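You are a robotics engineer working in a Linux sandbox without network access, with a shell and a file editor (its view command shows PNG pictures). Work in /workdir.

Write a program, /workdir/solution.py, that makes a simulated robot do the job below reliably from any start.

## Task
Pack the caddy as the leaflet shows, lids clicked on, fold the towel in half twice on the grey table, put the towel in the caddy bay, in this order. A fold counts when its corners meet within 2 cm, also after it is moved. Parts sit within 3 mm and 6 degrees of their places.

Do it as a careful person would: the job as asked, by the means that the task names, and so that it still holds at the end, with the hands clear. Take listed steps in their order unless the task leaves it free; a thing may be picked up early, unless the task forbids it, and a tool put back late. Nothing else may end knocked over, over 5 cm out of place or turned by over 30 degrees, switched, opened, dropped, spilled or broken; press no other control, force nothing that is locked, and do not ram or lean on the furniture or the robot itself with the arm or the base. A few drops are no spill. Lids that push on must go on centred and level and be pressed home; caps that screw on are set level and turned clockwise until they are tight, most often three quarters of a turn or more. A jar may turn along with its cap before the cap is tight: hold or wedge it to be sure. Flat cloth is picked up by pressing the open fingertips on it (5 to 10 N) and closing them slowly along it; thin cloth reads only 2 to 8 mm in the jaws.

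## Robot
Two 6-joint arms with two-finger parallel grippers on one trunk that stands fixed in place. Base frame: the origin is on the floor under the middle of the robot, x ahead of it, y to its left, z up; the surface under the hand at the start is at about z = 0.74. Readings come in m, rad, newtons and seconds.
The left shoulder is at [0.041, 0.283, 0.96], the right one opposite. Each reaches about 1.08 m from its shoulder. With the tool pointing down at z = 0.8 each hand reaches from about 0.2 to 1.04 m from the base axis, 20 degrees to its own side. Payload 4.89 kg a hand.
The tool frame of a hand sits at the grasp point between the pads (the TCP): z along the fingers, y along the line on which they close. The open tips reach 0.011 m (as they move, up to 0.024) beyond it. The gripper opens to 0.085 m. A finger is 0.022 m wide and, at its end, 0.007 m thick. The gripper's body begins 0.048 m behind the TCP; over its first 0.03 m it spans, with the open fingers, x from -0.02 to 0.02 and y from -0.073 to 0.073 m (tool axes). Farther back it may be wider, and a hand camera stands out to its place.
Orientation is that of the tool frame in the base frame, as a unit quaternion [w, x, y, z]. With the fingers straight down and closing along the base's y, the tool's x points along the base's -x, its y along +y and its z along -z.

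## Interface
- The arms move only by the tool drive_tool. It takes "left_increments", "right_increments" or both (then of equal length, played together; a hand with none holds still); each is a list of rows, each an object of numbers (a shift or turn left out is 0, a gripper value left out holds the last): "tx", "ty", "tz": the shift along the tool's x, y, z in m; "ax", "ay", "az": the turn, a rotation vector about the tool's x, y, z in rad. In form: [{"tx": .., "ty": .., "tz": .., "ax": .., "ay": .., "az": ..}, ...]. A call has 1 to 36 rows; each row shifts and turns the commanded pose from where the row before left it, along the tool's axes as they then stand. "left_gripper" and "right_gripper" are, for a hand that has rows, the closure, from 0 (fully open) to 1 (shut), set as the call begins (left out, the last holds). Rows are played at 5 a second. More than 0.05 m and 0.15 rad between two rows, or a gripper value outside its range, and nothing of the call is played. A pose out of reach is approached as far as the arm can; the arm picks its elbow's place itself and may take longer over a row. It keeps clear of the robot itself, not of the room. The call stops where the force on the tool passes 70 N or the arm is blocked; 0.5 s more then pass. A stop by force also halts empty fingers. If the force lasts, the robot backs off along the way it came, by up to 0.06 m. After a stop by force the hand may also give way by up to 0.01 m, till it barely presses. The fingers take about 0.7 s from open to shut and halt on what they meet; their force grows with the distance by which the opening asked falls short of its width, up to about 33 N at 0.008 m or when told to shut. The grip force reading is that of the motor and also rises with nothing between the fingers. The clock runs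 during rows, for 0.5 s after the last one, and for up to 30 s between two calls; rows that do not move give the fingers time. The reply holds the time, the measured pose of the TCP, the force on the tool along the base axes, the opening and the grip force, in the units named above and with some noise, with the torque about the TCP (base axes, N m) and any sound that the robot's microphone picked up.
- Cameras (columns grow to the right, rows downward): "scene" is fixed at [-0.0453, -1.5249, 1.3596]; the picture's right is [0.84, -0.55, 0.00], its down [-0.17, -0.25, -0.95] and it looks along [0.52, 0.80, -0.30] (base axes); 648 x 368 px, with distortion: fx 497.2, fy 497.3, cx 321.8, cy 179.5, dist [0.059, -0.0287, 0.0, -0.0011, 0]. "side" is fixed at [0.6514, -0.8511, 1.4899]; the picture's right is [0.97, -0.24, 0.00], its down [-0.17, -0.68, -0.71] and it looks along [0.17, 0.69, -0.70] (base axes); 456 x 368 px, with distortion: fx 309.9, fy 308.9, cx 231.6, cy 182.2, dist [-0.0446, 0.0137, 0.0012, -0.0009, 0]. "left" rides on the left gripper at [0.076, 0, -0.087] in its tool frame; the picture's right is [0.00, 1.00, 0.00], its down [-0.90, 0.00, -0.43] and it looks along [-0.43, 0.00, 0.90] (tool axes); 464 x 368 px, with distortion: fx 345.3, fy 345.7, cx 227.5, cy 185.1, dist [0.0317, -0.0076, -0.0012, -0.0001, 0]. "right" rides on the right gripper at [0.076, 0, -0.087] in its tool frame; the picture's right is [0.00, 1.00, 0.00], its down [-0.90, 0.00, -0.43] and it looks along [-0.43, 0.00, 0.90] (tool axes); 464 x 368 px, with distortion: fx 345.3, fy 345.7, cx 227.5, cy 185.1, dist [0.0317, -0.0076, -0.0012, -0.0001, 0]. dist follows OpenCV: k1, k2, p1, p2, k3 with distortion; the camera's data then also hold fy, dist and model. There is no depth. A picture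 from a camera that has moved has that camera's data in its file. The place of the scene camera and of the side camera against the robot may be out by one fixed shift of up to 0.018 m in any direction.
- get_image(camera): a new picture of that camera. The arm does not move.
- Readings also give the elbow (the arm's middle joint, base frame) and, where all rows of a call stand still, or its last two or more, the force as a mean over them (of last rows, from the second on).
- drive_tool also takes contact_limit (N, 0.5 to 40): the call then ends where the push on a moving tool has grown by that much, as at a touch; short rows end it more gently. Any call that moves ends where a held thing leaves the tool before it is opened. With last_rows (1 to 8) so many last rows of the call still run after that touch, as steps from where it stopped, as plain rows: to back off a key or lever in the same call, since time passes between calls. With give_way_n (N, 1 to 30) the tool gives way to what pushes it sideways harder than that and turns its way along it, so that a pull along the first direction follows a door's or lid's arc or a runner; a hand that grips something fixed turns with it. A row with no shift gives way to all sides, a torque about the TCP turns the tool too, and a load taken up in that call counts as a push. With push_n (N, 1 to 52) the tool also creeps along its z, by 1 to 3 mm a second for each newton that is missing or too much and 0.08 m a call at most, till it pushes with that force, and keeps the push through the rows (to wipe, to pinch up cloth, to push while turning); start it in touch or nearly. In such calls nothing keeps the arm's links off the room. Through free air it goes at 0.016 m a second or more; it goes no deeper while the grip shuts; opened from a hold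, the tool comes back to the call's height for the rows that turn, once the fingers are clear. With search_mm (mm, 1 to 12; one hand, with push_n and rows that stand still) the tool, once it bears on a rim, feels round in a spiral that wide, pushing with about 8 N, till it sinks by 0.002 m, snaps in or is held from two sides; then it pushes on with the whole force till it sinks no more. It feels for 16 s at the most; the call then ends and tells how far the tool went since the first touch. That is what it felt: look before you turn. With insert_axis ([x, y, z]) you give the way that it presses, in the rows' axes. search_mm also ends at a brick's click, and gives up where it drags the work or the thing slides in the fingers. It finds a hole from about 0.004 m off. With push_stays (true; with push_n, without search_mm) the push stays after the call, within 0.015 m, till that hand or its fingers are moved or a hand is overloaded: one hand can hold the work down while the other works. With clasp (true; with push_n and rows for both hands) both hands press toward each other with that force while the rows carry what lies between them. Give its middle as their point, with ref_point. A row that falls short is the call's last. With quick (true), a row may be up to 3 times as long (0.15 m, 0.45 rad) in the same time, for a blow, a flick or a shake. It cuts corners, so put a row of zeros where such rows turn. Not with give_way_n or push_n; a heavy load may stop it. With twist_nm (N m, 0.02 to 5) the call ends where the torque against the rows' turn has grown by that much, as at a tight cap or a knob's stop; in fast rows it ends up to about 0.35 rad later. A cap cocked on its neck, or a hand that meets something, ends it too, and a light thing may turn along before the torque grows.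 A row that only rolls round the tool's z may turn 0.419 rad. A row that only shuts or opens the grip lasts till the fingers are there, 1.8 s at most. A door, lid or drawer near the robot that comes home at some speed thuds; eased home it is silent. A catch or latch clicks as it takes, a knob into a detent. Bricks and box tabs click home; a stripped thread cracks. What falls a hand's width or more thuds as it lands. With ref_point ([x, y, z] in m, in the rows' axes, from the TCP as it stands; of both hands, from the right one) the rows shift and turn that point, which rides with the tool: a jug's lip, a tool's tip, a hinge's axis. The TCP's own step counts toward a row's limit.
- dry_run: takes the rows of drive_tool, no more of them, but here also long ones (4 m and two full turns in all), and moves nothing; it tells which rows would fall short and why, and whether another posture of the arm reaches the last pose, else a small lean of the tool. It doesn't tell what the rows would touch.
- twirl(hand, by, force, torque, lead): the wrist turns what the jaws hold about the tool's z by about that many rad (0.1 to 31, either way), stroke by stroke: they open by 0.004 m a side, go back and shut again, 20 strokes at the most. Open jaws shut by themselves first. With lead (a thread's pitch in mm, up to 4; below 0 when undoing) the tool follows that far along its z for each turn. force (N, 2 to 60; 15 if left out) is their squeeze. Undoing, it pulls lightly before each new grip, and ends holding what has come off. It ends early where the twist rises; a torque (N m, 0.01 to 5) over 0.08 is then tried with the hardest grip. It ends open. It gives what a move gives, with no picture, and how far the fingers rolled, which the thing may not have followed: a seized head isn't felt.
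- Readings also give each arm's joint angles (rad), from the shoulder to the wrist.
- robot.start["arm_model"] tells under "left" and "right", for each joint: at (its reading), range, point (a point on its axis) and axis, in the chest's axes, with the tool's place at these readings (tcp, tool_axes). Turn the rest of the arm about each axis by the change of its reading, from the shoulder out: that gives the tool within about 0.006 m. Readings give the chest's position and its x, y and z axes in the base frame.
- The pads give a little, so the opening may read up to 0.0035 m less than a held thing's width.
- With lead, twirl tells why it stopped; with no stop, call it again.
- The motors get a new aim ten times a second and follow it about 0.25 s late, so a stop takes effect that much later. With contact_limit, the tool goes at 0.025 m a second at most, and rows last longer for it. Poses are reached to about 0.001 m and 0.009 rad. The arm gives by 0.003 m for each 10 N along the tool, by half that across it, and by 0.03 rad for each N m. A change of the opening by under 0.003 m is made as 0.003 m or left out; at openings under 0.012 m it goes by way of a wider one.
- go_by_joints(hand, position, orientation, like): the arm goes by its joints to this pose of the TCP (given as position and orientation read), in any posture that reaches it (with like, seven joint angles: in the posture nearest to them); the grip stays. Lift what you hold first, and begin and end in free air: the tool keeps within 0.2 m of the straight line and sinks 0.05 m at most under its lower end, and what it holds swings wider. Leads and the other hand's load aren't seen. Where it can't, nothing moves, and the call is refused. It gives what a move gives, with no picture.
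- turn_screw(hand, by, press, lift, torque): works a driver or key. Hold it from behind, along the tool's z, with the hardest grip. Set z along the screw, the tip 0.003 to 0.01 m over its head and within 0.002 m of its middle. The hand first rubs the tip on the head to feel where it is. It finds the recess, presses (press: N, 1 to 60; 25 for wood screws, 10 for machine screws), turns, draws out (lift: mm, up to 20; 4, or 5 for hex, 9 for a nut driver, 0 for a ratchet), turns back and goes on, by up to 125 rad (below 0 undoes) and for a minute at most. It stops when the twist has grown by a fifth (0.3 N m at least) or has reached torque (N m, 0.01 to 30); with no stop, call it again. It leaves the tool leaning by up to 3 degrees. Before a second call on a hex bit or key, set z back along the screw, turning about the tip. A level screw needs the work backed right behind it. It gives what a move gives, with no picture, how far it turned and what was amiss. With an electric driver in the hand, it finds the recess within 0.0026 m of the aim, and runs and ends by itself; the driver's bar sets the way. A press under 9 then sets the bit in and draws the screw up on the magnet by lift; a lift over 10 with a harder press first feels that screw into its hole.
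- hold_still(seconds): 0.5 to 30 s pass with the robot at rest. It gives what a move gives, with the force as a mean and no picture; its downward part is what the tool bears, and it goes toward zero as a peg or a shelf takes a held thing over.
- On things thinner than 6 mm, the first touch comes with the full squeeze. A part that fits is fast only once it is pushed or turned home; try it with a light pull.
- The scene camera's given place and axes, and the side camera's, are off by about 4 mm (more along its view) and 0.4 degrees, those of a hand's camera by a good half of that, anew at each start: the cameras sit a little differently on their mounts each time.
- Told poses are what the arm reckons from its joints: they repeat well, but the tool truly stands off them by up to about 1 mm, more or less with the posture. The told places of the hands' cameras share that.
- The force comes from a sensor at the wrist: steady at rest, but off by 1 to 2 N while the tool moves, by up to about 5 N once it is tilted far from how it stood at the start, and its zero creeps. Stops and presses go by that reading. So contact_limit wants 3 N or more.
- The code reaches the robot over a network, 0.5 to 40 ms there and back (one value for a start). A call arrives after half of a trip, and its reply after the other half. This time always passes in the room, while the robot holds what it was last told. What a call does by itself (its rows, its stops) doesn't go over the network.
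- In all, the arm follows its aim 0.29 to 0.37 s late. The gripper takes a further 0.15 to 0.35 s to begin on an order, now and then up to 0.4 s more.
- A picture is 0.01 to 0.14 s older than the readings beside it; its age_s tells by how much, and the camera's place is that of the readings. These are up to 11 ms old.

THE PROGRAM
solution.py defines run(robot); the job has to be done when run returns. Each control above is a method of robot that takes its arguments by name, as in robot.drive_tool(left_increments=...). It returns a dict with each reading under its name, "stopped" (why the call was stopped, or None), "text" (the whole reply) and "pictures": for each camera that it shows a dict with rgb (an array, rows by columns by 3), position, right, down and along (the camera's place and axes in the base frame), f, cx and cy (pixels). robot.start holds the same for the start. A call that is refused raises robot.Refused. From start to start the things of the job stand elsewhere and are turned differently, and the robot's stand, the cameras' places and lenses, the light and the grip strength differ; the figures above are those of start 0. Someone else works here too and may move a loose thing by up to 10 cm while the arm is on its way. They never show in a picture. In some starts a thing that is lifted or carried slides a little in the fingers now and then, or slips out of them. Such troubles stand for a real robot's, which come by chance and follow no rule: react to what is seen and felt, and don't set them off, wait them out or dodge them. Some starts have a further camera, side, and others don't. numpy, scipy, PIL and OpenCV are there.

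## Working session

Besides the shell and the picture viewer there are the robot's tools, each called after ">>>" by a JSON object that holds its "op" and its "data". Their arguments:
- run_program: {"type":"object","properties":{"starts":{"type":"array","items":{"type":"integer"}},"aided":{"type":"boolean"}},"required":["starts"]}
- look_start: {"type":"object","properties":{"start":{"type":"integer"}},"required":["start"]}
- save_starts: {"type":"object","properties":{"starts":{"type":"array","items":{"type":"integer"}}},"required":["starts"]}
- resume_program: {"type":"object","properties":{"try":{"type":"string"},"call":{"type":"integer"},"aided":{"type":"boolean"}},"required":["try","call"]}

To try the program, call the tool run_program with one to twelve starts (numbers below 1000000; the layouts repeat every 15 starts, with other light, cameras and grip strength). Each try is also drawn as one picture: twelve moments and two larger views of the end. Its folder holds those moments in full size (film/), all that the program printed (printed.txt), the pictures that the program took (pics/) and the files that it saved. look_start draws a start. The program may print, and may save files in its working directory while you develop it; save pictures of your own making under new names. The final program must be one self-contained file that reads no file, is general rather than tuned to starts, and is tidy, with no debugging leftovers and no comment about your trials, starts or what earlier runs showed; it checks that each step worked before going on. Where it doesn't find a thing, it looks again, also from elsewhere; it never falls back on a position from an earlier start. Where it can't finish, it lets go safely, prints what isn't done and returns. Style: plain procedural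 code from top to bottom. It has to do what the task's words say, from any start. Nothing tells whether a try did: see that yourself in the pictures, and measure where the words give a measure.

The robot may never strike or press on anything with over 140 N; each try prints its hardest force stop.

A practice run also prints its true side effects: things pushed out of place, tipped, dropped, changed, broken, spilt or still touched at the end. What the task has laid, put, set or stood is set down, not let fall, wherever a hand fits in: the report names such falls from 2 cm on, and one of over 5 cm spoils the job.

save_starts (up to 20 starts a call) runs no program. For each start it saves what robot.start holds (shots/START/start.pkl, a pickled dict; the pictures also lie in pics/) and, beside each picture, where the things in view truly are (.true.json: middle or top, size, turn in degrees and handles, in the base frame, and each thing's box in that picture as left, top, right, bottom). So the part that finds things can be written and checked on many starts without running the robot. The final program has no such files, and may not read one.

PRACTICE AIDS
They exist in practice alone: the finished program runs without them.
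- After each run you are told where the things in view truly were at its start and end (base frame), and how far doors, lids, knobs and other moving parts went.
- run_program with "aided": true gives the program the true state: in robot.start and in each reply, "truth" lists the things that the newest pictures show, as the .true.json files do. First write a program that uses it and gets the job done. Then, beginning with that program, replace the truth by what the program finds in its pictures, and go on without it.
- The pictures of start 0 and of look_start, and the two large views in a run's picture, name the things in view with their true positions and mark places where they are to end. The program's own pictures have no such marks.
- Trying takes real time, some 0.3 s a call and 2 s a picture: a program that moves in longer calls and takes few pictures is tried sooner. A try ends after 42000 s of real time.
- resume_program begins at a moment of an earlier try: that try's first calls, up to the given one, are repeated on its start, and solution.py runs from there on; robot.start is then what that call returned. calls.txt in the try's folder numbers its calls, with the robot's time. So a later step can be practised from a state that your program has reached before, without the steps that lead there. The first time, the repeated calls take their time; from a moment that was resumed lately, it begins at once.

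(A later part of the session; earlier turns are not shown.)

>>> {"op": "run_program", "data": {"starts": [110,114,120,121,122,123,124,126,127,128,130,131], "aided": true}}

```text
start 110: the program ran to its end; ended at 860 s after 734 calls; force stops 0; side effects: none; picture: runs/025_start110/film.png
truly, at the start (base frame, m): training caddy middle [0.775, -0.337, 0.77], turned -90.0 degrees; caddy divider middle [0.965, -0.274, 0.782], turned -90.0 degrees; caddy divider middle [0.965, -0.31, 0.782], turned -90.0 degrees; caddy divider middle [0.965, -0.346, 0.782], turned -90.0 degrees; black stopwatch middle [0.81, -0.577, 0.75], turned 104.0 degrees; sports bottle middle [0.992, -0.092, 0.81], turned -69.0 degrees; sports bottle middle [0.966, 0.039, 0.81], turned -141.0 degrees; sports bottle middle [0.867, -0.088, 0.81], turned 94.0 degrees; sports bottle middle [0.706, -0.121, 0.81], turned 110.0 degrees; bottle lid middle [0.917, 0.169, 0.757], turned -11.0 degrees; bottle lid middle [0.67, 0.022, 0.757], turned 123.0 degrees; bottle lid middle [0.837, 0.048, 0.757], turned -20.0 degrees; bottle lid middle [0.78, -0.032, 0.757], turned 0.0 degrees; towel middle [0.795, 0.348, 0.756], its own corners [[0.863, 0.45, 0.744], [0.871, 0.288, 0.743], [0.744, 0.202, 0.743], [0.621, 0.431, 0.743]], 44% lying open; grey table top [0.945, -0.075, 0.74], turned -90.0 degrees; caddy bay top [0.741, -0.31, 0.744], turned -90.0 degrees
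truly, at the end (base frame, m): training caddy middle [0.775, -0.337, 0.77], turned -90.0 degrees; caddy divider middle [0.965, -0.274, 0.782], turned -90.0 degrees; caddy divider middle [0.965, -0.31, 0.782], turned -90.0 degrees; caddy divider middle [0.965, -0.346, 0.782], turned -90.0 degrees; black stopwatch middle [0.81, -0.577, 0.75], turned 104.0 degrees; sports bottle middle [0.992, -0.092, 0.81], turned -69.0 degrees; sports bottle middle [0.869, -0.276, 0.814], turned -166.0 degrees; sports bottle middle [0.867, -0.088, 0.81], turned 94.0 degrees; sports bottle middle [0.869, -0.412, 0.814], turned 98.0 degrees; bottle lid middle [0.917, 0.169, 0.757], turned -11.0 degrees; bottle lid middle [0.869, -0.276, 0.889], turned 92.0 degrees; bottle lid middle [0.837, 0.048, 0.757], turned -20.0 degrees; bottle lid middle [0.869, -0.412, 0.889], turned -17.0 degrees; towel middle [0.795, 0.348, 0.756], its own corners [[0.863, 0.45, 0.744], [0.871, 0.288, 0.743], [0.744, 0.202, 0.743], [0.621, 0.431, 0.743]], 44% lying open; grey table top [0.945, -0.075, 0.74], turned -90.0 degrees; caddy bay top [0.741, -0.31, 0.744], turned -90.0 degrees

start 114: the program ran to its end; ended at 861 s after 687 calls; force stops 0; side effects: none; picture: runs/025_start114/film.png
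truly, at the start (base frame, m): training caddy middle [0.75, -0.524, 0.77], turned -89.0 degrees; caddy divider middle [0.965, -0.424, 0.782], turned -90.0 degrees; caddy divider middle [0.965, -0.46, 0.782], turned -90.0 degrees; caddy divider middle [0.965, -0.496, 0.782], turned -90.0 degrees; black stopwatch middle [0.886, -0.768, 0.75], turned 74.0 degrees; sports bottle middle [0.857, -0.064, 0.81], turned 41.0 degrees; sports bottle middle [0.923, -0.272, 0.81], turned -129.0 degrees; sports bottle middle [0.995, -0.119, 0.81], turned -101.0 degrees; sports bottle middle [1.016, 0.011, 0.81], turned -29.0 degrees; bottle lid middle [0.723, -0.012, 0.757], turned -169.0 degrees; bottle lid middle [0.73, -0.138, 0.757], turned 172.0 degrees; bottle lid middle [0.823, -0.276, 0.757], turned -6.0 degrees; bottle lid middle [0.652, -0.223, 0.757], turned -81.0 degrees; towel middle [0.788, 0.179, 0.757], its own corners [[0.855, 0.273, 0.744], [0.87, 0.116, 0.742], [0.766, 0.089, 0.79], [0.622, 0.268, 0.743]], 41% lying open; grey table top [0.945, -0.225, 0.74], turned -90.0 degrees; caddy bay top [0.716, -0.497, 0.744], turned -89.0 degrees
truly, at the end (base frame, m): training caddy middle [0.751, -0.524, 0.77], turned -89.0 degrees; caddy divider middle [0.963, -0.427, 0.782], turned -90.0 degrees; caddy divider middle [0.964, -0.463, 0.782], turned -90.0 degrees; caddy divider middle [0.963, -0.499, 0.782], turned -90.0 degrees; black stopwatch middle [0.886, -0.768, 0.75], turned 74.0 degrees; sports bottle middle [0.857, -0.064, 0.81], turned 41.0 degrees; sports bottle middle [0.847, -0.46, 0.814], turned -126.0 degrees; sports bottle middle [0.995, -0.119, 0.81], turned -101.0 degrees; sports bottle middle [0.845, -0.597, 0.814], turned -52.0 degrees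; bottle lid middle [0.723, -0.012, 0.757], turned -169.0 degrees; bottle lid middle [0.847, -0.46, 0.889], turned 164.0 degrees; bottle lid middle [0.823, -0.276, 0.757], turned -6.0 degrees; bottle lid middle [0.845, -0.597, 0.889], turned -89.0 degrees; towel middle [0.788, 0.179, 0.757], its own corners [[0.855, 0.273, 0.744], [0.87, 0.116, 0.742], [0.766, 0.089, 0.79], [0.622, 0.268, 0.743]], 41% lying open; caddy bay top [0.716, -0.497, 0.744], turned -89.0 degrees; caddy leaflet middle [1.165, -0.444, 0.873], turned -93.0 degrees

start 120: the program ran to its end; ended at 478 s after 292 calls; force stops 0; side effects: tc towel is still touched; picture: runs/025_start120/film.png
truly, at the start (base frame, m): training caddy middle [0.761, -0.401, 0.77], turned -96.0 degrees; caddy divider middle [0.965, -0.324, 0.782], turned -90.0 degrees; caddy divider middle [0.965, -0.36, 0.782], turned -90.0 degrees; caddy divider middle [0.965, -0.396, 0.782], turned -90.0 degrees; black stopwatch middle [0.979, -0.491, 0.75], turned 51.0 degrees; sports bottle middle [0.974, -0.049, 0.81], turned -85.0 degrees; sports bottle middle [0.888, 0.075, 0.81], turned -27.0 degrees; sports bottle middle [0.688, -0.097, 0.81], turned 63.0 degrees; sports bottle middle [0.865, -0.153, 0.81], turned 165.0 degrees; bottle lid middle [0.695, 0.067, 0.757], turned -177.0 degrees; bottle lid middle [0.953, -0.162, 0.757], turned 137.0 degrees; bottle lid middle [0.793, 0.036, 0.757], turned -35.0 degrees; bottle lid middle [0.786, -0.068, 0.757], turned 29.0 degrees; towel middle [0.829, 0.267, 0.755], its own corners [[0.889, 0.351, 0.743], [0.908, 0.199, 0.743], [0.805, 0.199, 0.796], [0.671, 0.371, 0.743]], 42% lying open; grey table top [0.945, -0.125, 0.74], turned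 -90.0 degrees; caddy bay top [0.73, -0.37, 0.744], turned -96.0 degrees
truly, at the end (base frame, m): training caddy middle [0.761, -0.401, 0.77], turned -96.0 degrees; caddy divider middle [0.965, -0.324, 0.782], turned -90.0 degrees; caddy divider middle [0.965, -0.36, 0.782], turned -90.0 degrees; caddy divider middle [0.965, -0.396, 0.782], turned -90.0 degrees; black stopwatch middle [0.979, -0.491, 0.75], turned 51.0 degrees; sports bottle middle [0.997, -0.057, 0.81], turned -87.0 degrees; sports bottle middle [0.999, 0.045, 0.81], turned -57.0 degrees; sports bottle middle [0.732, -0.189, 0.767], turned -107.0 degrees; sports bottle middle [0.897, -0.164, 0.81], turned 177.0 degrees; bottle lid middle [0.962, 0.081, 0.757], turned 178.0 degrees; bottle lid middle [0.953, -0.162, 0.757], turned 137.0 degrees; bottle lid middle [0.874, 0.196, 0.757], turned 15.0 degrees; bottle lid middle [1.011, -0.005, 0.757], turned 65.0 degrees; towel middle [0.79, 0.008, 0.746], its own corners [[0.977, -0.115, 0.758], [0.973, 0.136, 0.757], [0.572, 0.1, 0.745], [0.67, -0.139, 0.755]], 83% lying open; grey table top [0.945, -0.125, 0.74], turned -90.0 degrees; caddy bay top [0.73, -0.37, 0.744], turned -96.0 degrees

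start 121: the program ran to its end; ended at 647 s after 393 calls; force stops 0; side effects: none; picture: runs/025_start121/film.png
truly, at the start (base frame, m): training caddy middle [0.761, -0.446, 0.77], turned -94.0 degrees; caddy divider middle [0.965, -0.374, 0.782], turned -90.0 degrees; caddy divider middle [0.965, -0.41, 0.782], turned -90.0 degrees; caddy divider middle [0.965, -0.446, 0.782], turned -90.0 degrees; black stopwatch middle [0.991, -0.564, 0.75], turned 61.0 degrees; sports bottle middle [1.068, 0.045, 0.81], turned -91.0 degrees; sports bottle middle [1.016, -0.297, 0.81], turned 11.0 degrees; sports bottle middle [0.755, 0.022, 0.81], turned 39.0 degrees; sports bottle middle [0.969, -0.03, 0.81], turned -19.0 degrees; bottle lid middle [0.688, -0.177, 0.757], turned 40.0 degrees; bottle lid middle [0.868, -0.135, 0.757], turned -15.0 degrees; bottle lid middle [0.775, -0.079, 0.757], turned 149.0 degrees; bottle lid middle [0.83, -0.22, 0.757], turned -128.0 degrees; towel middle [0.798, 0.245, 0.756], its own corners [[0.873, 0.335, 0.746], [0.881, 0.179, 0.743], [0.746, 0.131, 0.762], [0.642, 0.351, 0.743]], 42% lying open; grey table top [0.945, -0.175, 0.74], turned -90.0 degrees; caddy bay top [0.73, -0.416, 0.744], turned -94.0 degrees
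truly, at the end (base frame, m): training caddy middle [0.761, -0.446, 0.77], turned -94.0 degrees; caddy divider middle [0.965, -0.374, 0.782], turned -90.0 degrees; caddy divider middle [0.965, -0.41, 0.782], turned -90.0 degrees; caddy divider middle [0.965, -0.446, 0.782], turned -90.0 degrees; black stopwatch middle [0.991, -0.564, 0.75], turned 61.0 degrees; sports bottle middle [1.069, 0.045, 0.81], turned -90.0 degrees; sports bottle middle [1.016, -0.297, 0.81], turned 11.0 degrees; sports bottle middle [1.02, 0.085, 0.767], turned -18.0 degrees; sports bottle middle [1.004, -0.024, 0.81], turned -13.0 degrees; bottle lid middle [0.688, -0.177, 0.757], turned 40.0 degrees; bottle lid middle [0.873, -0.144, 0.757], turned -16.0 degrees; bottle lid middle [0.953, -0.025, 0.757], turned -172.0 degrees; bottle lid middle [0.83, -0.22, 0.757], turned -128.0 degrees; towel middle [0.743, -0.411, 0.757], its own corners [[0.781, -0.524, 0.76], [0.783, -0.524, 0.751], [0.787, -0.521, 0.747], [0.777, -0.518, 0.778]], 26% lying open; grey table top [0.945, -0.175, 0.74], turned -90.0 degrees; caddy bay top [0.73, -0.416, 0.744], turned -94.0 degrees

start 122: the program ran to its end; ended at 862 s after 532 calls; force stops 0; side effects: none; picture: runs/025_start122/film.png
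truly, at the start (base frame, m): training caddy middle [0.769, -0.433, 0.77], turned -94.0 degrees; caddy divider middle [0.965, -0.324, 0.782], turned -90.0 degrees; caddy divider middle [0.965, -0.36, 0.782], turned -90.0 degrees; caddy divider middle [0.965, -0.396, 0.782], turned -90.0 degrees; black stopwatch middle [0.969, -0.593, 0.75], turned -96.0 degrees; sports bottle middle [0.823, 0.06, 0.81], turned 23.0 degrees; sports bottle middle [0.989, -0.079, 0.81], turned 21.0 degrees; sports bottle middle [0.656, -0.04, 0.81], turned -32.0 degrees; sports bottle middle [1.054, 0.056, 0.81], turned 107.0 degrees; bottle lid middle [0.668, 0.045, 0.757], turned 158.0 degrees; bottle lid middle [0.77, -0.057, 0.757], turned -74.0 degrees; bottle lid middle [0.918, -0.171, 0.757], turned -143.0 degrees; bottle lid middle [0.69, -0.134, 0.757], turned -141.0 degrees; towel middle [0.854, 0.268, 0.756], its own corners [[0.921, 0.364, 0.743], [0.934, 0.206, 0.743], [0.834, 0.229, 0.787], [0.688, 0.36, 0.743]], 41% lying open; grey table top [0.945, -0.125, 0.74], turned -90.0 degrees; caddy bay top [0.737, -0.403, 0.744], turned -94.0 degrees
truly, at the end (base frame, m): training caddy middle [0.769, -0.433, 0.77], turned -94.0 degrees; caddy divider middle [0.965, -0.324, 0.782], turned -90.0 degrees; caddy divider middle [0.965, -0.36, 0.782], turned -90.0 degrees; caddy divider middle [0.965, -0.396, 0.782], turned -90.0 degrees; black stopwatch middle [0.969, -0.593, 0.75], turned -96.0 degrees; sports bottle middle [1.051, 0.06, 0.81], turned 11.0 degrees; sports bottle middle [1.033, -0.072, 0.81], turned 60.0 degrees; sports bottle middle [0.977, 0.01, 0.767], turned 11.0 degrees; sports bottle middle [1.105, 0.049, 0.81], turned 107.0 degrees; bottle lid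 middle [0.872, 0.163, 0.757], turned 108.0 degrees; bottle lid middle [1.003, 0.082, 0.757], turned -78.0 degrees; bottle lid middle [0.918, -0.171, 0.757], turned -143.0 degrees; bottle lid middle [0.696, -0.137, 0.757], turned -152.0 degrees; towel middle [0.678, -0.056, 0.754], its own corners [[0.584, -0.114, 0.734], [0.585, -0.12, 0.759], [0.577, -0.11, 0.757], [0.581, -0.115, 0.752]], 25% lying open; grey table top [0.945, -0.125, 0.74], turned -90.0 degrees; caddy bay top [0.737, -0.403, 0.744], turned -94.0 degrees

start 123: the program ran to its end; ended at 669 s after 421 calls; force stops 0; side effects: none; picture: runs/025_start123/film.png
truly, at the start (base frame, m): training caddy middle [0.77, -0.474, 0.77], turned -87.0 degrees; caddy divider middle [0.965, -0.374, 0.782], turned -90.0 degrees; caddy divider middle [0.965, -0.41, 0.782], turned -90.0 degrees; caddy divider middle [0.965, -0.446, 0.782], turned -90.0 degrees; black stopwatch middle [0.973, -0.537, 0.75], turned 8.0 degrees; sports bottle middle [0.858, -0.23, 0.81], turned 112.0 degrees; sports bottle middle [1.034, 0.133, 0.81], turned 106.0 degrees; sports bottle middle [0.951, -0.067, 0.81], turned -102.0 degrees; sports bottle middle [0.956, -0.201, 0.81], turned -54.0 degrees; bottle lid middle [0.831, -0.035, 0.757], turned -54.0 degrees; bottle lid middle [0.725, -0.146, 0.757], turned -106.0 degrees; bottle lid middle [0.737, -0.227, 0.757], turned -169.0 degrees; bottle lid middle [0.691, -0.051, 0.757], turned -165.0 degrees; towel middle [0.816, 0.233, 0.756], its own corners [[0.888, 0.33, 0.744], [0.895, 0.172, 0.743], [0.808, 0.181, 0.785], [0.65, 0.316, 0.743]], 40% lying open; grey table top [0.945, -0.175, 0.74], turned -90.0 degrees; caddy bay top [0.735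, -0.448, 0.744], turned -87.0 degrees
truly, at the end (base frame, m): training caddy middle [0.77, -0.474, 0.77], turned -87.0 degrees; caddy divider middle [0.965, -0.374, 0.782], turned -90.0 degrees; caddy divider middle [0.965, -0.41, 0.782], turned -90.0 degrees; caddy divider middle [0.965, -0.446, 0.782], turned -90.0 degrees; black stopwatch middle [0.973, -0.537, 0.75], turned 8.0 degrees; sports bottle middle [0.858, -0.23, 0.81], turned 112.0 degrees; sports bottle middle [1.036, 0.133, 0.81], turned 106.0 degrees; sports bottle middle [1.026, -0.063, 0.81], turned -75.0 degrees; sports bottle middle [0.956, -0.201, 0.81], turned -54.0 degrees; bottle lid middle [0.981, -0.028, 0.757], turned -47.0 degrees; bottle lid middle [0.742, -0.236, 0.757], turned -137.0 degrees; bottle lid middle [0.742, -0.286, 0.757], turned -177.0 degrees; bottle lid middle [0.975, 0.07, 0.757], turned 174.0 degrees; towel middle [0.746, -0.441, 0.758], its own corners [[0.803, -0.547, 0.747], [0.8, -0.539, 0.77], [0.789, -0.544, 0.761], [0.798, -0.544, 0.757]], 25% lying open; grey table top [0.945, -0.175, 0.74], turned -90.0 degrees; caddy bay top [0.735, -0.448, 0.744], turned -87.0 degrees

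start 124: the program ran to its end; ended at 672 s after 415 calls; force stops 0; side effects: none; picture: runs/025_start124/film.png
truly, at the start (base frame, m): training caddy middle [0.77, -0.477, 0.77], turned -90.0 degrees; caddy divider middle [0.965, -0.424, 0.782], turned -90.0 degrees; caddy divider middle [0.965, -0.46, 0.782], turned -90.0 degrees; caddy divider middle [0.965, -0.496, 0.782], turned -90.0 degrees; black stopwatch middle [0.9, -0.753, 0.75], turned -17.0 degrees; sports bottle middle [0.914, -0.262, 0.81], turned -102.0 degrees; sports bottle middle [0.927, 0.035, 0.81], turned -37.0 degrees; sports bottle middle [1.006, -0.258, 0.81], turned 91.0 degrees; sports bottle middle [0.946, -0.065, 0.81], turned 97.0 degrees; bottle lid middle [0.69, -0.228, 0.757], turned 74.0 degrees; bottle lid middle [0.664, -0.039, 0.757], turned -147.0 degrees; bottle lid middle [0.849, -0.073, 0.757], turned -64.0 degrees; bottle lid middle [0.798, -0.201, 0.757], turned 117.0 degrees; towel middle [0.789, 0.163, 0.756], its own corners [[0.856, 0.258, 0.744], [0.876, 0.099, 0.743], [0.751, 0.114, 0.81], [0.619, 0.255, 0.743]], 42% lying open; grey table top [0.945, -0.225, 0.74], turned -90.0 degrees; caddy bay top [0.736, -0.449, 0.744], turned -90.0 degrees
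truly, at the end (base frame, m): training caddy middle [0.77, -0.477, 0.77], turned -90.0 degrees; caddy divider middle [0.965, -0.424, 0.782], turned -90.0 degrees; caddy divider middle [0.965, -0.46, 0.782], turned -90.0 degrees; caddy divider middle [0.965, -0.496, 0.782], turned -90.0 degrees; black stopwatch middle [0.9, -0.753, 0.75], turned -17.0 degrees; sports bottle middle [0.914, -0.262, 0.81], turned -102.0 degrees; sports bottle middle [0.975, 0.032, 0.81], turned -37.0 degrees; sports bottle middle [1.006, -0.258, 0.81], turned 91.0 degrees; sports bottle middle [1.025, -0.063, 0.81], turned 107.0 degrees; bottle lid middle [0.683, -0.239, 0.757], turned 57.0 degrees; bottle lid middle [0.939, -0.015, 0.757], turned -142.0 degrees; bottle lid middle [0.981, -0.035, 0.757], turned -65.0 degrees; bottle lid middle [0.799, -0.215, 0.757], turned 118.0 degrees; towel middle [0.747, -0.45, 0.758], its own corners [[0.797, -0.561, 0.761], [0.794, -0.556, 0.754], [0.797, -0.555, 0.747], [0.793, -0.557, 0.767]], 25% lying open; grey table top [0.945, -0.225, 0.74], turned -90.0 degrees; caddy bay top [0.736, -0.449, 0.744], turned -90.0 degrees

start 126: the program ran to its end; ended at 183 s after 119 calls; force stops 0; side effects: none; picture: runs/025_start126/film.png
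truly, at the start (base frame, m): training caddy middle [0.772, -0.348, 0.77], turned -94.0 degrees; caddy divider middle [0.965, -0.274, 0.782], turned -90.0 degrees; caddy divider middle [0.965, -0.31, 0.782], turned -90.0 degrees; caddy divider middle [0.965, -0.346, 0.782], turned -90.0 degrees; black stopwatch middle [0.953, -0.59, 0.75], turned -3.0 degrees; sports bottle middle [1.012, 0.07, 0.81], turned -44.0 degrees; sports bottle middle [0.914, -0.092, 0.81], turned 47.0 degrees; sports bottle middle [0.979, -0.201, 0.81], turned 172.0 degrees; sports bottle middle [0.688, 0.011, 0.81], turned 40.0 degrees; bottle lid middle [0.724, 0.114, 0.757], turned -177.0 degrees; bottle lid middle [0.793, -0.117, 0.757], turned -37.0 degrees; bottle lid middle [0.775, -0.014, 0.757], turned 73.0 degrees; bottle lid middle [0.676, -0.087, 0.757], turned -128.0 degrees; towel middle [0.806, 0.329, 0.756], its own corners [[0.876, 0.424, 0.743], [0.89, 0.267, 0.742], [0.762, 0.206, 0.76], [0.639, 0.424, 0.743]], 43% lying open; grey table top [0.945, -0.075, 0.74], turned -90.0 degrees; caddy bay top [0.74, -0.318, 0.744], turned -94.0 degrees
truly, at the end (base frame, m): training caddy middle [0.772, -0.348, 0.77], turned -94.0 degrees; caddy divider middle [0.965, -0.274, 0.782], turned -90.0 degrees; caddy divider middle [0.965, -0.31, 0.782], turned -90.0 degrees; caddy divider middle [0.965, -0.346, 0.782], turned -90.0 degrees; black stopwatch middle [0.953, -0.59, 0.75], turned -3.0 degrees; sports bottle middle [1.016, 0.072, 0.81], turned -43.0 degrees; sports bottle middle [0.916, -0.094, 0.81], turned 45.0 degrees; sports bottle middle [0.979, -0.201, 0.81], turned 172.0 degrees; sports bottle middle [0.97, 0.043, 0.81], turned 133.0 degrees; bottle lid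 middle [0.883, 0.15, 0.757], turned 174.0 degrees; bottle lid middle [0.793, -0.117, 0.757], turned -37.0 degrees; bottle lid middle [0.921, -0.008, 0.757], turned 75.0 degrees; bottle lid middle [0.676, -0.087, 0.757], turned -129.0 degrees; towel middle [0.793, 0.069, 0.749], its own corners [[0.582, 0.173, 0.743], [0.645, -0.057, 0.745], [0.969, -0.04, 0.749], [0.971, 0.186, 0.755]], 80% lying open; grey table top [0.945, -0.075, 0.74], turned -90.0 degrees; caddy bay top [0.74, -0.318, 0.744], turned -94.0 degrees

start 127: the program ran to its end; ended at 860 s after 508 calls; force stops 0; side effects: none; picture: runs/025_start127/film.png
truly, at the start (base frame, m): training caddy middle [0.775, -0.387, 0.77], turned -90.0 degrees; caddy divider middle [0.965, -0.324, 0.782], turned -90.0 degrees; caddy divider middle [0.965, -0.36, 0.782], turned -90.0 degrees; caddy divider middle [0.965, -0.396, 0.782], turned -90.0 degrees; black stopwatch middle [0.981, -0.551, 0.75], turned 24.0 degrees; sports bottle middle [0.862, -0.067, 0.81], turned -95.0 degrees; sports bottle middle [0.851, 0.055, 0.81], turned 44.0 degrees; sports bottle middle [0.785, -0.167, 0.81], turned -14.0 degrees; sports bottle middle [1.007, -0.167, 0.81], turned -51.0 degrees; bottle lid middle [0.705, -0.159, 0.757], turned 174.0 degrees; bottle lid middle [0.972, -0.04, 0.757], turned 36.0 degrees; bottle lid middle [0.725, 0.085, 0.757], turned 111.0 degrees; bottle lid middle [0.721, -0.075, 0.757], turned -37.0 degrees; towel middle [0.804, 0.278, 0.756], its own corners [[0.889, 0.358, 0.743], [0.885, 0.196, 0.743], [0.785, 0.249, 0.786], [0.656, 0.398, 0.743]], 39% lying open; grey table top [0.945, -0.125, 0.74], turned -90.0 degrees; caddy bay top [0.741, -0.36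, 0.744], turned -90.0 degrees
truly, at the end (base frame, m): training caddy middle [0.775, -0.388, 0.77], turned -90.0 degrees; caddy divider middle [0.965, -0.324, 0.782], turned -90.0 degrees; caddy divider middle [0.965, -0.36, 0.782], turned -90.0 degrees; caddy divider middle [0.965, -0.396, 0.782], turned -90.0 degrees; black stopwatch middle [0.981, -0.551, 0.75], turned 24.0 degrees; sports bottle middle [1.007, -0.05, 0.81], turned -69.0 degrees; sports bottle middle [0.969, 0.049, 0.81], turned 40.0 degrees; sports bottle middle [0.933, -0.146, 0.767], turned 113.0 degrees; sports bottle middle [1.01, -0.168, 0.81], turned -52.0 degrees; bottle lid middle [0.718, -0.198, 0.757], turned 168.0 degrees; bottle lid middle [1.042, 0.01, 0.757], turned 90.0 degrees; bottle lid middle [0.907, 0.225, 0.757], turned 28.0 degrees; bottle lid middle [0.96, -0.002, 0.757], turned 53.0 degrees; towel middle [0.746, -0.356, 0.756], its own corners [[0.799, -0.464, 0.753], [0.797, -0.463, 0.759], [0.792, -0.459, 0.765], [0.805, -0.462, 0.748]], 26% lying open; grey table top [0.945, -0.125, 0.74], turned -90.0 degrees; caddy bay top [0.741, -0.36, 0.744], turned -90.0 degrees

start 128: the program ran to its end; ended at 828 s after 495 calls; force stops 0; side effects: none; picture: runs/025_start128/film.png
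truly, at the start (base frame, m): training caddy middle [0.758, -0.419, 0.77], turned -94.0 degrees; caddy divider middle [0.965, -0.374, 0.782], turned -90.0 degrees; caddy divider middle [0.965, -0.41, 0.782], turned -90.0 degrees; caddy divider middle [0.965, -0.446, 0.782], turned -90.0 degrees; black stopwatch middle [0.969, -0.577, 0.75], turned -159.0 degrees; sports bottle middle [1.054, -0.116, 0.81], turned 69.0 degrees; sports bottle middle [0.78, -0.167, 0.81], turned 89.0 degrees; sports bottle middle [0.988, -0.225, 0.81], turned -112.0 degrees; sports bottle middle [0.814, 0.048, 0.81], turned -127.0 degrees; bottle lid middle [1.032, -0.007, 0.757], turned 54.0 degrees; bottle lid middle [0.912, -0.074, 0.757], turned 152.0 degrees; bottle lid middle [0.712, -0.088, 0.757], turned -63.0 degrees; bottle lid middle [0.657, -0.198, 0.757], turned 26.0 degrees; towel middle [0.79, 0.216, 0.757], its own corners [[0.853, 0.314, 0.743], [0.873, 0.16, 0.742], [0.771, 0.123, 0.783], [0.618, 0.298, 0.743]], 41% lying open; grey table top [0.945, -0.175, 0.74], turned -90.0 degrees; caddy bay top [0.726, -0.389, 0.744], turned -94.0 degrees
truly, at the end (base frame, m): training caddy middle [0.758, -0.419, 0.77], turned -94.0 degrees; caddy divider middle [0.965, -0.374, 0.782], turned -90.0 degrees; caddy divider middle [0.965, -0.41, 0.782], turned -90.0 degrees; caddy divider middle [0.965, -0.446, 0.782], turned -90.0 degrees; black stopwatch middle [0.969, -0.577, 0.75], turned -159.0 degrees; sports bottle middle [1.054, -0.116, 0.81], turned 69.0 degrees; sports bottle middle [0.891, -0.168, 0.767], turned 81.0 degrees; sports bottle middle [0.988, -0.225, 0.81], turned -112.0 degrees; sports bottle middle [0.977, 0.043, 0.81], turned -127.0 degrees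; bottle lid middle [1.032, -0.007, 0.757], turned 54.0 degrees; bottle lid middle [0.999, -0.065, 0.757], turned 162.0 degrees; bottle lid middle [0.947, 0.001, 0.757], turned -57.0 degrees; bottle lid middle [0.657, -0.198, 0.757], turned 26.0 degrees; towel middle [0.737, -0.387, 0.758], its own corners [[0.773, -0.501, 0.753], [0.777, -0.494, 0.758], [0.778, -0.496, 0.766], [0.781, -0.497, 0.748]], 25% lying open; grey table top [0.945, -0.175, 0.74], turned -90.0 degrees; caddy bay top [0.726, -0.389, 0.744], turned -94.0 degrees

start 130: the program ran to its end; ended at 755 s after 440 calls; force stops 0; side effects: none; picture: runs/025_start130/film.png
truly, at the start (base frame, m): training caddy middle [0.764, -0.369, 0.77], turned -91.0 degrees; caddy divider middle [0.965, -0.274, 0.782], turned -90.0 degrees; caddy divider middle [0.965, -0.31, 0.782], turned -90.0 degrees; caddy divider middle [0.965, -0.346, 0.782], turned -90.0 degrees; black stopwatch middle [0.961, -0.438, 0.75], turned -22.0 degrees; sports bottle middle [0.864, -0.087, 0.81], turned 76.0 degrees; sports bottle middle [0.869, 0.178, 0.81], turned -94.0 degrees; sports bottle middle [1.033, 0.131, 0.81], turned 143.0 degrees; sports bottle middle [0.851, 0.008, 0.81], turned -10.0 degrees; bottle lid middle [0.733, -0.129, 0.757], turned 131.0 degrees; bottle lid middle [0.732, 0.019, 0.757], turned -66.0 degrees; bottle lid middle [0.952, -0.117, 0.757], turned -127.0 degrees; bottle lid middle [0.967, 0.042, 0.757], turned -169.0 degrees; towel middle [0.797, 0.349, 0.756], its own corners [[0.842, 0.454, 0.743], [0.896, 0.293, 0.743], [0.783, 0.316, 0.778], [0.61, 0.401, 0.743]], 42% lying open; grey table top [0.945, -0.075, 0.74], turned -90.0 degrees; caddy bay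 top [0.731, -0.341, 0.744], turned -91.0 degrees
truly, at the end (base frame, m): training caddy middle [0.764, -0.369, 0.77], turned -91.0 degrees; caddy divider middle [0.965, -0.274, 0.782], turned -90.0 degrees; caddy divider middle [0.965, -0.31, 0.782], turned -90.0 degrees; caddy divider middle [0.965, -0.346, 0.782], turned -90.0 degrees; black stopwatch middle [0.961, -0.438, 0.75], turned -22.0 degrees; sports bottle middle [1.069, -0.075, 0.767], turned -82.0 degrees; sports bottle middle [0.975, 0.218, 0.81], turned -48.0 degrees; sports bottle middle [1.033, 0.131, 0.81], turned 143.0 degrees; sports bottle middle [0.97, 0.021, 0.81], turned 26.0 degrees; bottle lid middle [0.747, -0.174, 0.757], turned 110.0 degrees; bottle lid middle [0.978, 0.114, 0.757], turned -81.0 degrees; bottle lid middle [0.986, -0.146, 0.757], turned -136.0 degrees; bottle lid middle [1.0, 0.063, 0.757], turned -150.0 degrees; towel middle [0.744, -0.339, 0.758], its own corners [[0.784, -0.454, 0.757], [0.793, -0.44, 0.753], [0.792, -0.446, 0.747], [0.79, -0.447, 0.766]], 26% lying open; grey table top [0.945, -0.075, 0.74], turned -90.0 degrees; caddy bay top [0.731, -0.341, 0.744], turned -91.0 degrees

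start 131: the program ran to its end; ended at 863 s after 510 calls; force stops 0; side effects: none; picture: runs/025_start131/film.png
truly, at the start (base frame, m): training caddy middle [0.778, -0.333, 0.77], turned -88.0 degrees; caddy divider middle [0.965, -0.224, 0.782], turned -90.0 degrees; caddy divider middle [0.965, -0.26, 0.782], turned -90.0 degrees; caddy divider middle [0.965, -0.296, 0.782], turned -90.0 degrees; black stopwatch middle [0.886, -0.586, 0.75], turned -71.0 degrees; sports bottle middle [0.977, -0.112, 0.81], turned -65.0 degrees; sports bottle middle [0.662, 0.051, 0.81], turned -147.0 degrees; sports bottle middle [0.831, 0.045, 0.81], turned -83.0 degrees; sports bottle middle [0.963, 0.119, 0.81], turned -25.0 degrees; bottle lid middle [0.842, 0.18, 0.757], turned 168.0 degrees; bottle lid middle [0.788, -0.094, 0.757], turned -141.0 degrees; bottle lid middle [0.693, 0.184, 0.757], turned -128.0 degrees; bottle lid middle [0.879, -0.054, 0.757], turned 169.0 degrees; towel middle [0.835, 0.397, 0.757], its own corners [[0.86, 0.486, 0.743], [0.942, 0.344, 0.746], [0.829, 0.284, 0.783], [0.651, 0.443, 0.743]], 40% lying open; grey table top [0.945, -0.025, 0.74], turned -90.0 degrees; caddy bay top [0.743, -0.307, 0.744], turned -88.0 degrees
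truly, at the end (base frame, m): training caddy middle [0.778, -0.333, 0.77], turned -88.0 degrees; caddy divider middle [0.965, -0.224, 0.782], turned -90.0 degrees; caddy divider middle [0.965, -0.26, 0.782], turned -90.0 degrees; caddy divider middle [0.965, -0.296, 0.782], turned -90.0 degrees; black stopwatch middle [0.886, -0.586, 0.75], turned -71.0 degrees; sports bottle middle [0.977, -0.112, 0.81], turned -65.0 degrees; sports bottle middle [0.98, 0.053, 0.767], turned -168.0 degrees; sports bottle middle [1.055, -0.004, 0.767], turned 161.0 degrees; sports bottle middle [1.02, 0.129, 0.81], turned -7.0 degrees; bottle lid middle [0.897, 0.245, 0.757], turned 138.0 degrees; bottle lid middle [0.788, -0.095, 0.757], turned -141.0 degrees; bottle lid middle [0.882, 0.29, 0.757], turned -113.0 degrees; bottle lid middle [0.935, -0.082, 0.757], turned 159.0 degrees; towel middle [0.775, 0.1, 0.743], its own corners [[0.58, 0.25, 0.736], [0.574, -0.026, 0.726], [0.979, -0.04, 0.746], [0.985, 0.208, 0.751]], 95% lying open; grey table top [0.945, -0.025, 0.74], turned -90.0 degrees; caddy bay top [0.743, -0.307, 0.744], turned -88.0 degrees
```

```bash
cd /workdir; for s in 110 114; do echo == $s; grep RESULT runs/025_start$s/log.txt | sed 's/.*RESULT//' | sort -s -k1,1 | awk '{print}' ; done
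```

```text
== 110
 A yellow from [1.3 0.3] aim [-1.  0.] err [-0.3  2.4]
 A orange from [-0.9 -0.7] aim [1. 0.] err [2.2 0.8]
 A yellow from [-2.7  0.4] aim [1. 0.] err [-0.2 -0.1]
 A orange from [-0.7  0.3] aim [-1.  0.] err [5.5 1.1]
 A yellow from [-2.3 -1.7] aim [1. 0.] err [ 2.2 -0.2]
 A orange from [3.7 0.5] aim [1. 0.] err [2.1 0.6]
 A yellow from [ 3.1 -6.7] aim [-1.  0.] err [-1.8  0.1]
 A orange from [-1.8 -0.8] aim [-1.  0.] err [0.9 1.1]
 B yellow from [-1.3  2.4] aim [1. 0.] err [ 2.8 -2.7]
 B orange from [3.2 0.8] aim [1. 0.] err [0.1 1.2]
 B yellow from [ 0.8 -0.1] aim [-1.  0.] err [-0.8 -0.8]
 B orange from [4.5 1.1] aim [1. 0.] err [2.2 0. ]
 B yellow from [ 3.2 -0.2] aim [1. 0.] err [ 1.1 -0.8]
 B orange from [3.1 0.6] aim [1. 0.] err [ 0.1 -0.2]
 B yellow from [-2.8  0.1] aim [1. 0.] err [ 1.7 -1.1]
 B orange from [-0.1  1.1] aim [-1.  0.] err [5.3 1.3]
 C yellow from [ 3.8 -2.7] aim [-1.  0.] err [-0.4 -0.3]
 C orange from [1.1 1.2] aim [-1.  0.] err [-0.2  1.3]
 C yellow from [-1.8 -0.8] aim [-1.  0.] err [0.3 0.8]
 C orange from [3.2 0. ] aim [-1.  0.] err [-0.9  0.5]
 C yellow from [ 2.1 -0.8] aim [1. 0.] err [-0.3  1.1]
 C orange from [ 1.1 -0.2] aim [-1.  0.] err [-0.6 -0. ]
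 C yellow from [ 2.7 -1.1] aim [-1.  0.] err [-0.5 -0.2]
 C orange from [4.3 1.3] aim [-1.  0.] err [-0.1  0.6]
 D yellow from [-1.4 -0.3] aim [1. 0.] err [-1.4  1.6]
 D orange from [-1.2  1.3] aim [1. 0.] err [3.6 2.1]
 D yellow from [-0.7  0.8] aim [1. 0.] err [ 2.6 -0.2]
 D orange from [-1.9  0.5] aim [1. 0.] err [-0.7  0.8]
 D yellow from [0.7 1.1] aim [-1.  0.] err [-1.2 -1.1]
 D orange from [-1.6 -0. ] aim [1. 0.] err [-0.3  1.2]
 E yellow from [-0.4  1.6] aim [-1.  0.] err [-1.7  0.4]
 E orange from [4.6 2.1] aim [-1.  0.] err [0.3 0.3]
 E yellow from [ 3.6 -0.2] aim [-1.  0.] err [-1.3 -1.7]
 E orange from [0.3 0.8] aim [-1.  0.] err [4.7 0.5]
 E yellow from [-2.2 -1.1] aim [-1.  0.] err [ 4.1 -6.7]
 E orange from [0.7 1.2] aim [-1.  0.] err [-0.8 -0.8]
== 114
 A yellow from [-1.  -0.6] aim [-1.  0.] err [-0.8  0.8]
 A orange from [-0.3 -1.4] aim [1. 0.] err [ 3.5 -0.9]
 A yellow from [-1.4  2.1] aim [1. 0.] err [-1.1  1.4]
 A orange from [-1.4  1.5] aim [-1.  0.] err [-0.4 -0.7]
 A yellow from [4.4 0.9] aim [1. 0.] err [-0.9 -1.6]
 A orange from [4.5 0.9] aim [1. 0.] err [3.4 0.6]
 B yellow from [-1.8  0.8] aim [1. 0.] err [-0.3  1.3]
 B orange from [ 4.5 -0.9] aim [1. 0.] err [ 3.6 -0.2]
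 B yellow from [-0.1  1.4] aim [-1.  0.] err [-0.9 -0.2]
 B orange from [-1.4 -0.7] aim [1. 0.] err [3.5 1.7]
 B yellow from [ 0.1 -1.6] aim [1. 0.] err [-0.3  0.3]
 B orange from [4.4 0.6] aim [1. 0.] err [3.1 0.9]
 C yellow from [0.7 1.3] aim [-1.  0.] err [-1.6 -0. ]
 C orange from [ 4.6 -0.2] aim [-1.  0.] err [-0.8  0. ]
 C yellow from [-1.9 -0.2] aim [-1.  0.] err [ 0.1 -0.4]
 C orange from [4.5 1.7] aim [-1.  0.] err [-1.6  0.4]
 C yellow from [0.7 0.3] aim [1. 0.] err [ 1.  -0.6]
 C orange from [4.1 0.9] aim [-1.  0.] err [-0.4 -0. ]
 D yellow from [-2.6 -0. ] aim [1. 0.] err [-4.6 -1.9]
 D orange from [-1.8  0. ] aim [1. 0.] err [3.6 1.4]
 D yellow from [-0.9 -0.4] aim [1. 0.] err [3.1 1.3]
 D orange from [-2.6  0.4] aim [1. 0.] err [3.3 0.3]
 D yellow from [ 2.  -0.6] aim [-1.  0.] err [-1.4 -0.8]
 D orange from [-1.4 -0. ] aim [1. 0.] err [ 2.9 -0.3]
 E yellow from [-3.6 -1.9] aim [-1.  0.] err [-0.4  2.1]
 E orange from [4.6 1.4] aim [-1.  0.] err [-0.4  1.5]
 E yellow from [4.1 1.3] aim [-1.  0.] err [5.4 0.9]
 E orange from [4.3 0.3] aim [-1.  0.] err [5.5 0.9]
 E yellow from [-2.4 -0.8] aim [-1.  0.] err [ 0.1 -0.2]
 E orange from [ 3.9 -0.3] aim [-1.  0.] err [0.2 1.7]
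```

```bash
cd /workdir; for s in 120 126; do grep -v "stops so far" runs/025_start$s/log.txt | tail -8 | cut -c1-330; done; python3 t_dr.py 025 | cut -c1-200
```

```text
[ 459.9 c285] heap corners [(array([ 0.571 , -0.1267]), 98, (0.22), (0.52)), (array([0.5688, 0.1449]), 93, (0.16), (0.96)), (array([0.9836, 0.1457]), 85, (0.26), (1.52)), (array([ 0.9849, -0.1152]), 117, (0.69), (1.96)), (array([0.9934, 0.0948]), 21, (0.84), (2.24)), (array([ 0.9987, -0.031 ]), 108, (0.81), (2.29)), (array([ 1.0
[ 469.7 c288] dragged [ 0.571  -0.1267] 0.0685
[ 474.5 c289] Trying again: the left hand fell short of its goal
[ 476.0 c290] Trying again: the left hand fell short of its goal
[ 476.9 c291] Trying again: the left hand fell short of its goal
[ 477.7 c292] Trying again: the left hand fell short of its goal
[ 477.7 c292] STOPPED gave up on the towel after several tries
[ 477.7 c292] wall 3595.5501
[ 178.4 c114] Trying again: the left hand fell short of its goal
[ 179.2 c115] Trying again: the left hand fell short of its goal
[ 180.1 c116] Trying again: the left hand fell short of its goal
[ 181.0 c117] Trying again: the left hand fell short of its goal
[ 181.8 c118] Trying again: the left hand fell short of its goal
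[ 182.7 c119] Trying again: the left hand fell short of its goal
[ 182.7 c119] STOPPED gave up on the towel after several tries
[ 182.7 c119] wall 1263.5727
025_start120 c62 pinch#1 (35, 0.0035, [701, 349], 2, np.int64(3)) trail 0.472 l4.8 beneath [(0.24885995355434584), (0.3719184663545605)] -> ht hand fell short of its goal FAIL
025_start120 c154 pinch#2 (128, 0.0041, [680, 154], 3, np.int64(3)) trail 0.468 l4.0 beneath [(0.25089707368836595), (0.3714886184537624)] -> ht hand fell short of its goal FAIL
025_start120 c223 pinch#3 (197, 0.0041, [648, -123], 2, np.int64(3)) trail 0.440 l2.9 beneath [(0.2248789572837889), (0.3571881840391345)] -> ht hand fell short of its goal FAIL
025_start120 c262 pinch#4 (236, 0.0036, [705, 18], 15, np.int64(17)) trail 0.480 l2.3 beneath [(0.2504715748208245), (0.37094285602835514)] -> ht hand fell short of its goal FAIL
025_start121 c61 pinch#1 (35, 0.0036, [672, 326], 2, np.int64(2)) trail 0.460 l4.1 beneath [(0.244024276839032), (0.3625086981452102)] -> ('0.2749', '0.9844') 
025_start121 c149 pinch#2 (123, 0.0039, [660, 131], 1, np.int64(3)) trail 0.470 l2.7 beneath [(0.2518574599597789), (0.367209510795802)] -> ('0.2677', '0.9742') 
025_start121 c257 pinch#4 (231, 0.0131, [746, 207], 4, np.int64(8)) trail 0.440 l4.8 beneath [(0.14434102033266674), (0.37417340356069806)] -> ('0.2657', '0.9987') 
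025_start121 c296 pinch#5 (270, 0.004, [658, 18], 1, np.int64(2)) trail 0.456 l4.1 beneath [(0.23982724595117216), (0.36220160333235824)] -> ('0.2657', '0.9987') 
025_start122 c137 pinch#3 (111, 0.004, [776, 228], 2, np.int64(2)) trail 0.456 l4.0 beneath [(0.24955410227122093), (0.3564032760309641)] -> ('0.2724', '0.9065') 
025_start122 c231 pinch#4 (205, 0.0038, [655, 149], 2, np.int64(2)) trail 0.448 l4.0 beneath [(0.2553823564940323), (0.36714388268664033)] -> ('0.2737', '0.9201') FAIL
025_start122 c390 pinch#6 (364, 0.0096, [739, 150], 4, np.int64(6)) trail 0.457 l5.2 beneath [(0.37021389982966224)] -> ('0.2697', '0.8886') 
025_start122 c430 pinch#7 (403, 0.0031, [674, 25], 6, np.int64(8)) trail 0.450 l2.0 beneath [(0.2696234489882768), (0.385773058587018)] -> ('0.2697', '0.8886') 
025_start123 c62 pinch#1 (35, 0.0035, [683, 296], 3, np.int64(2)) trail 0.467 l4.0 beneath [(0.24433656645867127), (0.36138523962215846)] -> ('0.2707', '0.9887') 
025_start123 c142 pinch#2 (115, 0.0036, [660, 141], 3, np.int64(2)) trail 0.448 l2.4 beneath [(0.24966921390655297), (0.3731440831453178)] -> ('0.2691', '0.9511') 
025_start123 c276 pinch#5 (250, 0.0061, [663, 78], 1, np.int64(4)) trail 0.477 l3.2 beneath [(0.38948665347892436)] -> ('0.2670', '0.9584') 
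025_start123 c315 pinch#6 (289, 0.0032, [652, 19], 5, np.int64(7)) trail 0.467 l4.8 beneath [(0.24674631939901318), (0.36715870160103414)] -> ('0.2670', '0.9584') 
025_start124 c61 pinch#1 (35, 0.0035, [651, 233], 4, np.int64(2)) trail 0.466 l5.3 beneath [(0.23802965668421075), (0.3679095180784035)] -> ('0.2701', '0.9639') 
025_start124 c147 pinch#2 (121, 0.0045, [642, 97], 1, np.int64(6)) trail 0.462 l3.5 beneath [(0.23981544336718585), (0.3682085828885606)] -> ('0.2690', '0.9693') 
025_start124 c264 pinch#4 (238, 0.0065, [714, 145], 12, np.int64(16)) trail 0.431 l2.5 beneath [] -> ('0.2690', '0.9590') 
025_start124 c309 pinch#5 (283, 0.0039, [798, -43], 17, np.int64(19)) trail 0.468 l2.5 beneath [(0.24974316756873846), (0.37056509157468825)] -> ('0.2690', '0.9590') 
025_start126 c62 pinch#1 (35, 0.0038, [674, 404], 3, np.int64(2)) trail 0.422 l3.5 beneath [(0.25439641270587016)] -> ('0.2714', '0.9404') 
025_start127 c81 pinch#2 (55, 0.0039, [744, 51], 12, np.int64(14)) trail 0.480 l3.6 beneath [(0.2585907876438652), (0.37933852556015646)] -> ('0.2644', '0.9248') 
025_start127 c183 pinch#3 (156, 0.0039, [656, -121], 2, np.int64(2)) trail 0.422 l4.0 beneath [(0.2500158386702126), (0.364324162394109)] -> ('0.2703', '0.9756') 
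025_start127 c297 pinch#5 (271, 0.0066, [746, 144], 7, np.int64(8)) trail 0.439 l4.8 beneath [] -> ('0.2660', '0.8945') 
025_start127 c362 pinch#7 (336, 0.0034, [725, 61], 3, np.int64(2)) trail 0.466 l4.0 beneath [(0.2055872455950747)] -> ('0.2660', '0.8945') 
025_start127 c402 pinch#8 (375, 0.0037, [711, 211], 1, np.int64(2)) trail 0.469 l4.0 beneath [(0.23107282925705025), (0.3748973784946258)] -> ('0.2660', '0.8945') 
025_start128 c61 pinch#1 (35, 0.0034, [654, 278], 3, np.int64(2)) trail 0.436 l4.9 beneath [(0.3624849722991683)] -> ('0.2704', '0.9840') 
025_start128 c100 pinch#2 (74, 0.0039, [693, 22], 2, np.int64(3)) trail 0.469 l3.5 beneath [(0.3571484210516577)] -> ('0.2704', '0.9840') 
025_start128 c139 pinch#3 (113, 0.003, [702, 20], 2, np.int64(4)) trail 0.454 l4.1 beneath [(0.23791653643217672), (0.3569904547279683)] -> ('0.2704', '0.9840') 
025_start128 c218 pinch#4 (192, 0.0039, [637, 117], 3, np.int64(3)) trail 0.462 l4.3 beneath [(0.2329289729207327), (0.36543655637261097)] -> ('0.2707', '0.9545') 
025_start128 c341 pinch#6 (315, 0.0069, [751, 142], 20, np.int64(2)) trail 0.466 l3.5 beneath [(0.21113327999342765), (0.37945945491793986)] -> ('0.2630', '0.9153') 
025_start128 c380 pinch#7 (354, 0.0036, [653, 28], 4, np.int64(6)) trail 0.486 l2.3 beneath [(0.26066996656924457), (0.38578714518593094)] -> ('0.2630', '0.9153') 
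025_start130 c61 pinch#1 (35, 0.0022, [645, 387], 2, np.int64(3)) trail 0.462 l3.8 beneath [(0.2433635605606808), (0.3582252229508316)] -> ft hand fell short of its goal FAIL
025_start130 c153 pinch#2 (127, 0.0023, [649, 156], 3, np.int64(1)) trail 0.478 l3.8 beneath [(0.24978072991174266), (0.38198046444479383)] -> ('0.2717', '0.9653') FAIL
025_start130 c288 pinch#4 (261, 0.0026, [729, 145], 10, np.int64(12)) trail 0.440 l2.1 beneath [] -> ('0.2687', '0.9524') 
025_start130 c334 pinch#5 (307, 0.002, [664, 18], 20, np.int64(21)) trail 0.427 l2.4 beneath [(0.24400324053925201), (0.3716667642783589)] -> ('0.2687', '0.9524') 
025_start131 c212 pinch#8 (185, 0.0037, [704, 98], 2, np.int64(2)) trail 0.424 l5.2 beneath [(0.24749815817331952)] -> ('0.2670', '0.8721') 
025_start131 c306 pinch#9 (280, 0.0037, [635, 181], 1, np.int64(6)) trail 0.460 l3.6 beneath [(0.24082625717216755), (0.3573269658219528)] -> ('0.2701', '0.9295') FAIL
025_start131 c427 pinch#11 (400, 0.0058, [692, 209], 10, np.int64(14)) trail 0.436 l2.4 beneath [] -> ('0.2705', '0.9399') 
025_start131 c472 pinch#12 (446, 0.0036, [628, 71], 16, np.int64(18)) trail 0.427 l4.4 beneath [(0.23563137341161913), (0.34611024015262853)] -> ('0.2705', '0.9399') 
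```

```bash
cd /workdir; grep -v "stops so far" runs/025_start126/log.txt | sed -n '/c88\]/,$p' | grep -v holding | cut -c1-420 | head -40; echo; grep -v "stops so far" runs/025_start120/log.txt | sed -n '/c285\]/,$p' | cut -c1-400;  grep -l "fell short" runs/025*/log.txt; grep -h -B2 "fell short" runs/025_start130/log.txt | cut -c1-400
```

```text
[ 459.9 c285] PEEK survey [[977, -115, 18], [973, 136, 17], [572, 145, -15], [571, -126, 4]] d [251, 482, 406, 402, 480, 272] open 0.9400 top 31 tips []
[ 459.9 c285] heap corners [(array([ 0.571 , -0.1267]), 98, (0.22), (0.52)), (array([0.5688, 0.1449]), 93, (0.16), (0.96)), (array([0.9836, 0.1457]), 85, (0.26), (1.52)), (array([ 0.9849, -0.1152]), 117, (0.69), (1.96)), (array([0.9934, 0.0948]), 21, (0.84), (2.24)), (array([ 0.9987, -0.031 ]), 108, (0.81), (2.29)), (array([ 1.025, -0.088]), 7, (1.24), (3.11))]
[ 469.7 c288] dragged [ 0.571  -0.1267] 0.0685
[ 474.5 c289] Trying again: the left hand fell short of its goal
[ 476.0 c290] Trying again: the left hand fell short of its goal
[ 476.9 c291] Trying again: the left hand fell short of its goal
[ 477.7 c292] Trying again: the left hand fell short of its goal
[ 477.7 c292] STOPPED gave up on the towel after several tries
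[ 477.7 c292] wall 3595.5501
runs/025_start120/log.txt
runs/025_start122/log.txt
runs/025_start126/log.txt
runs/025_start127/log.txt
runs/025_start130/log.txt
runs/025_start131/log.txt
[ 120.2 c75] holding [('left', array(0.0038), array([-3.5, -2.7, 28.2])), ('right', array(0.0038), array([-0.7,  0.1, -1. ]))]
[ 120.2 c76] PEEK draped [[579, 203, -2], [588, -72, -23], [960, -66, 13], [949, 151, 33]] d [276, 467, 375, 374, 428, 218] open 0.8800 top 42 tips [[949, 150, 30], [961, -65, 13]]
[ 125.7 c78] Trying again: the left hand fell short of its goal
```

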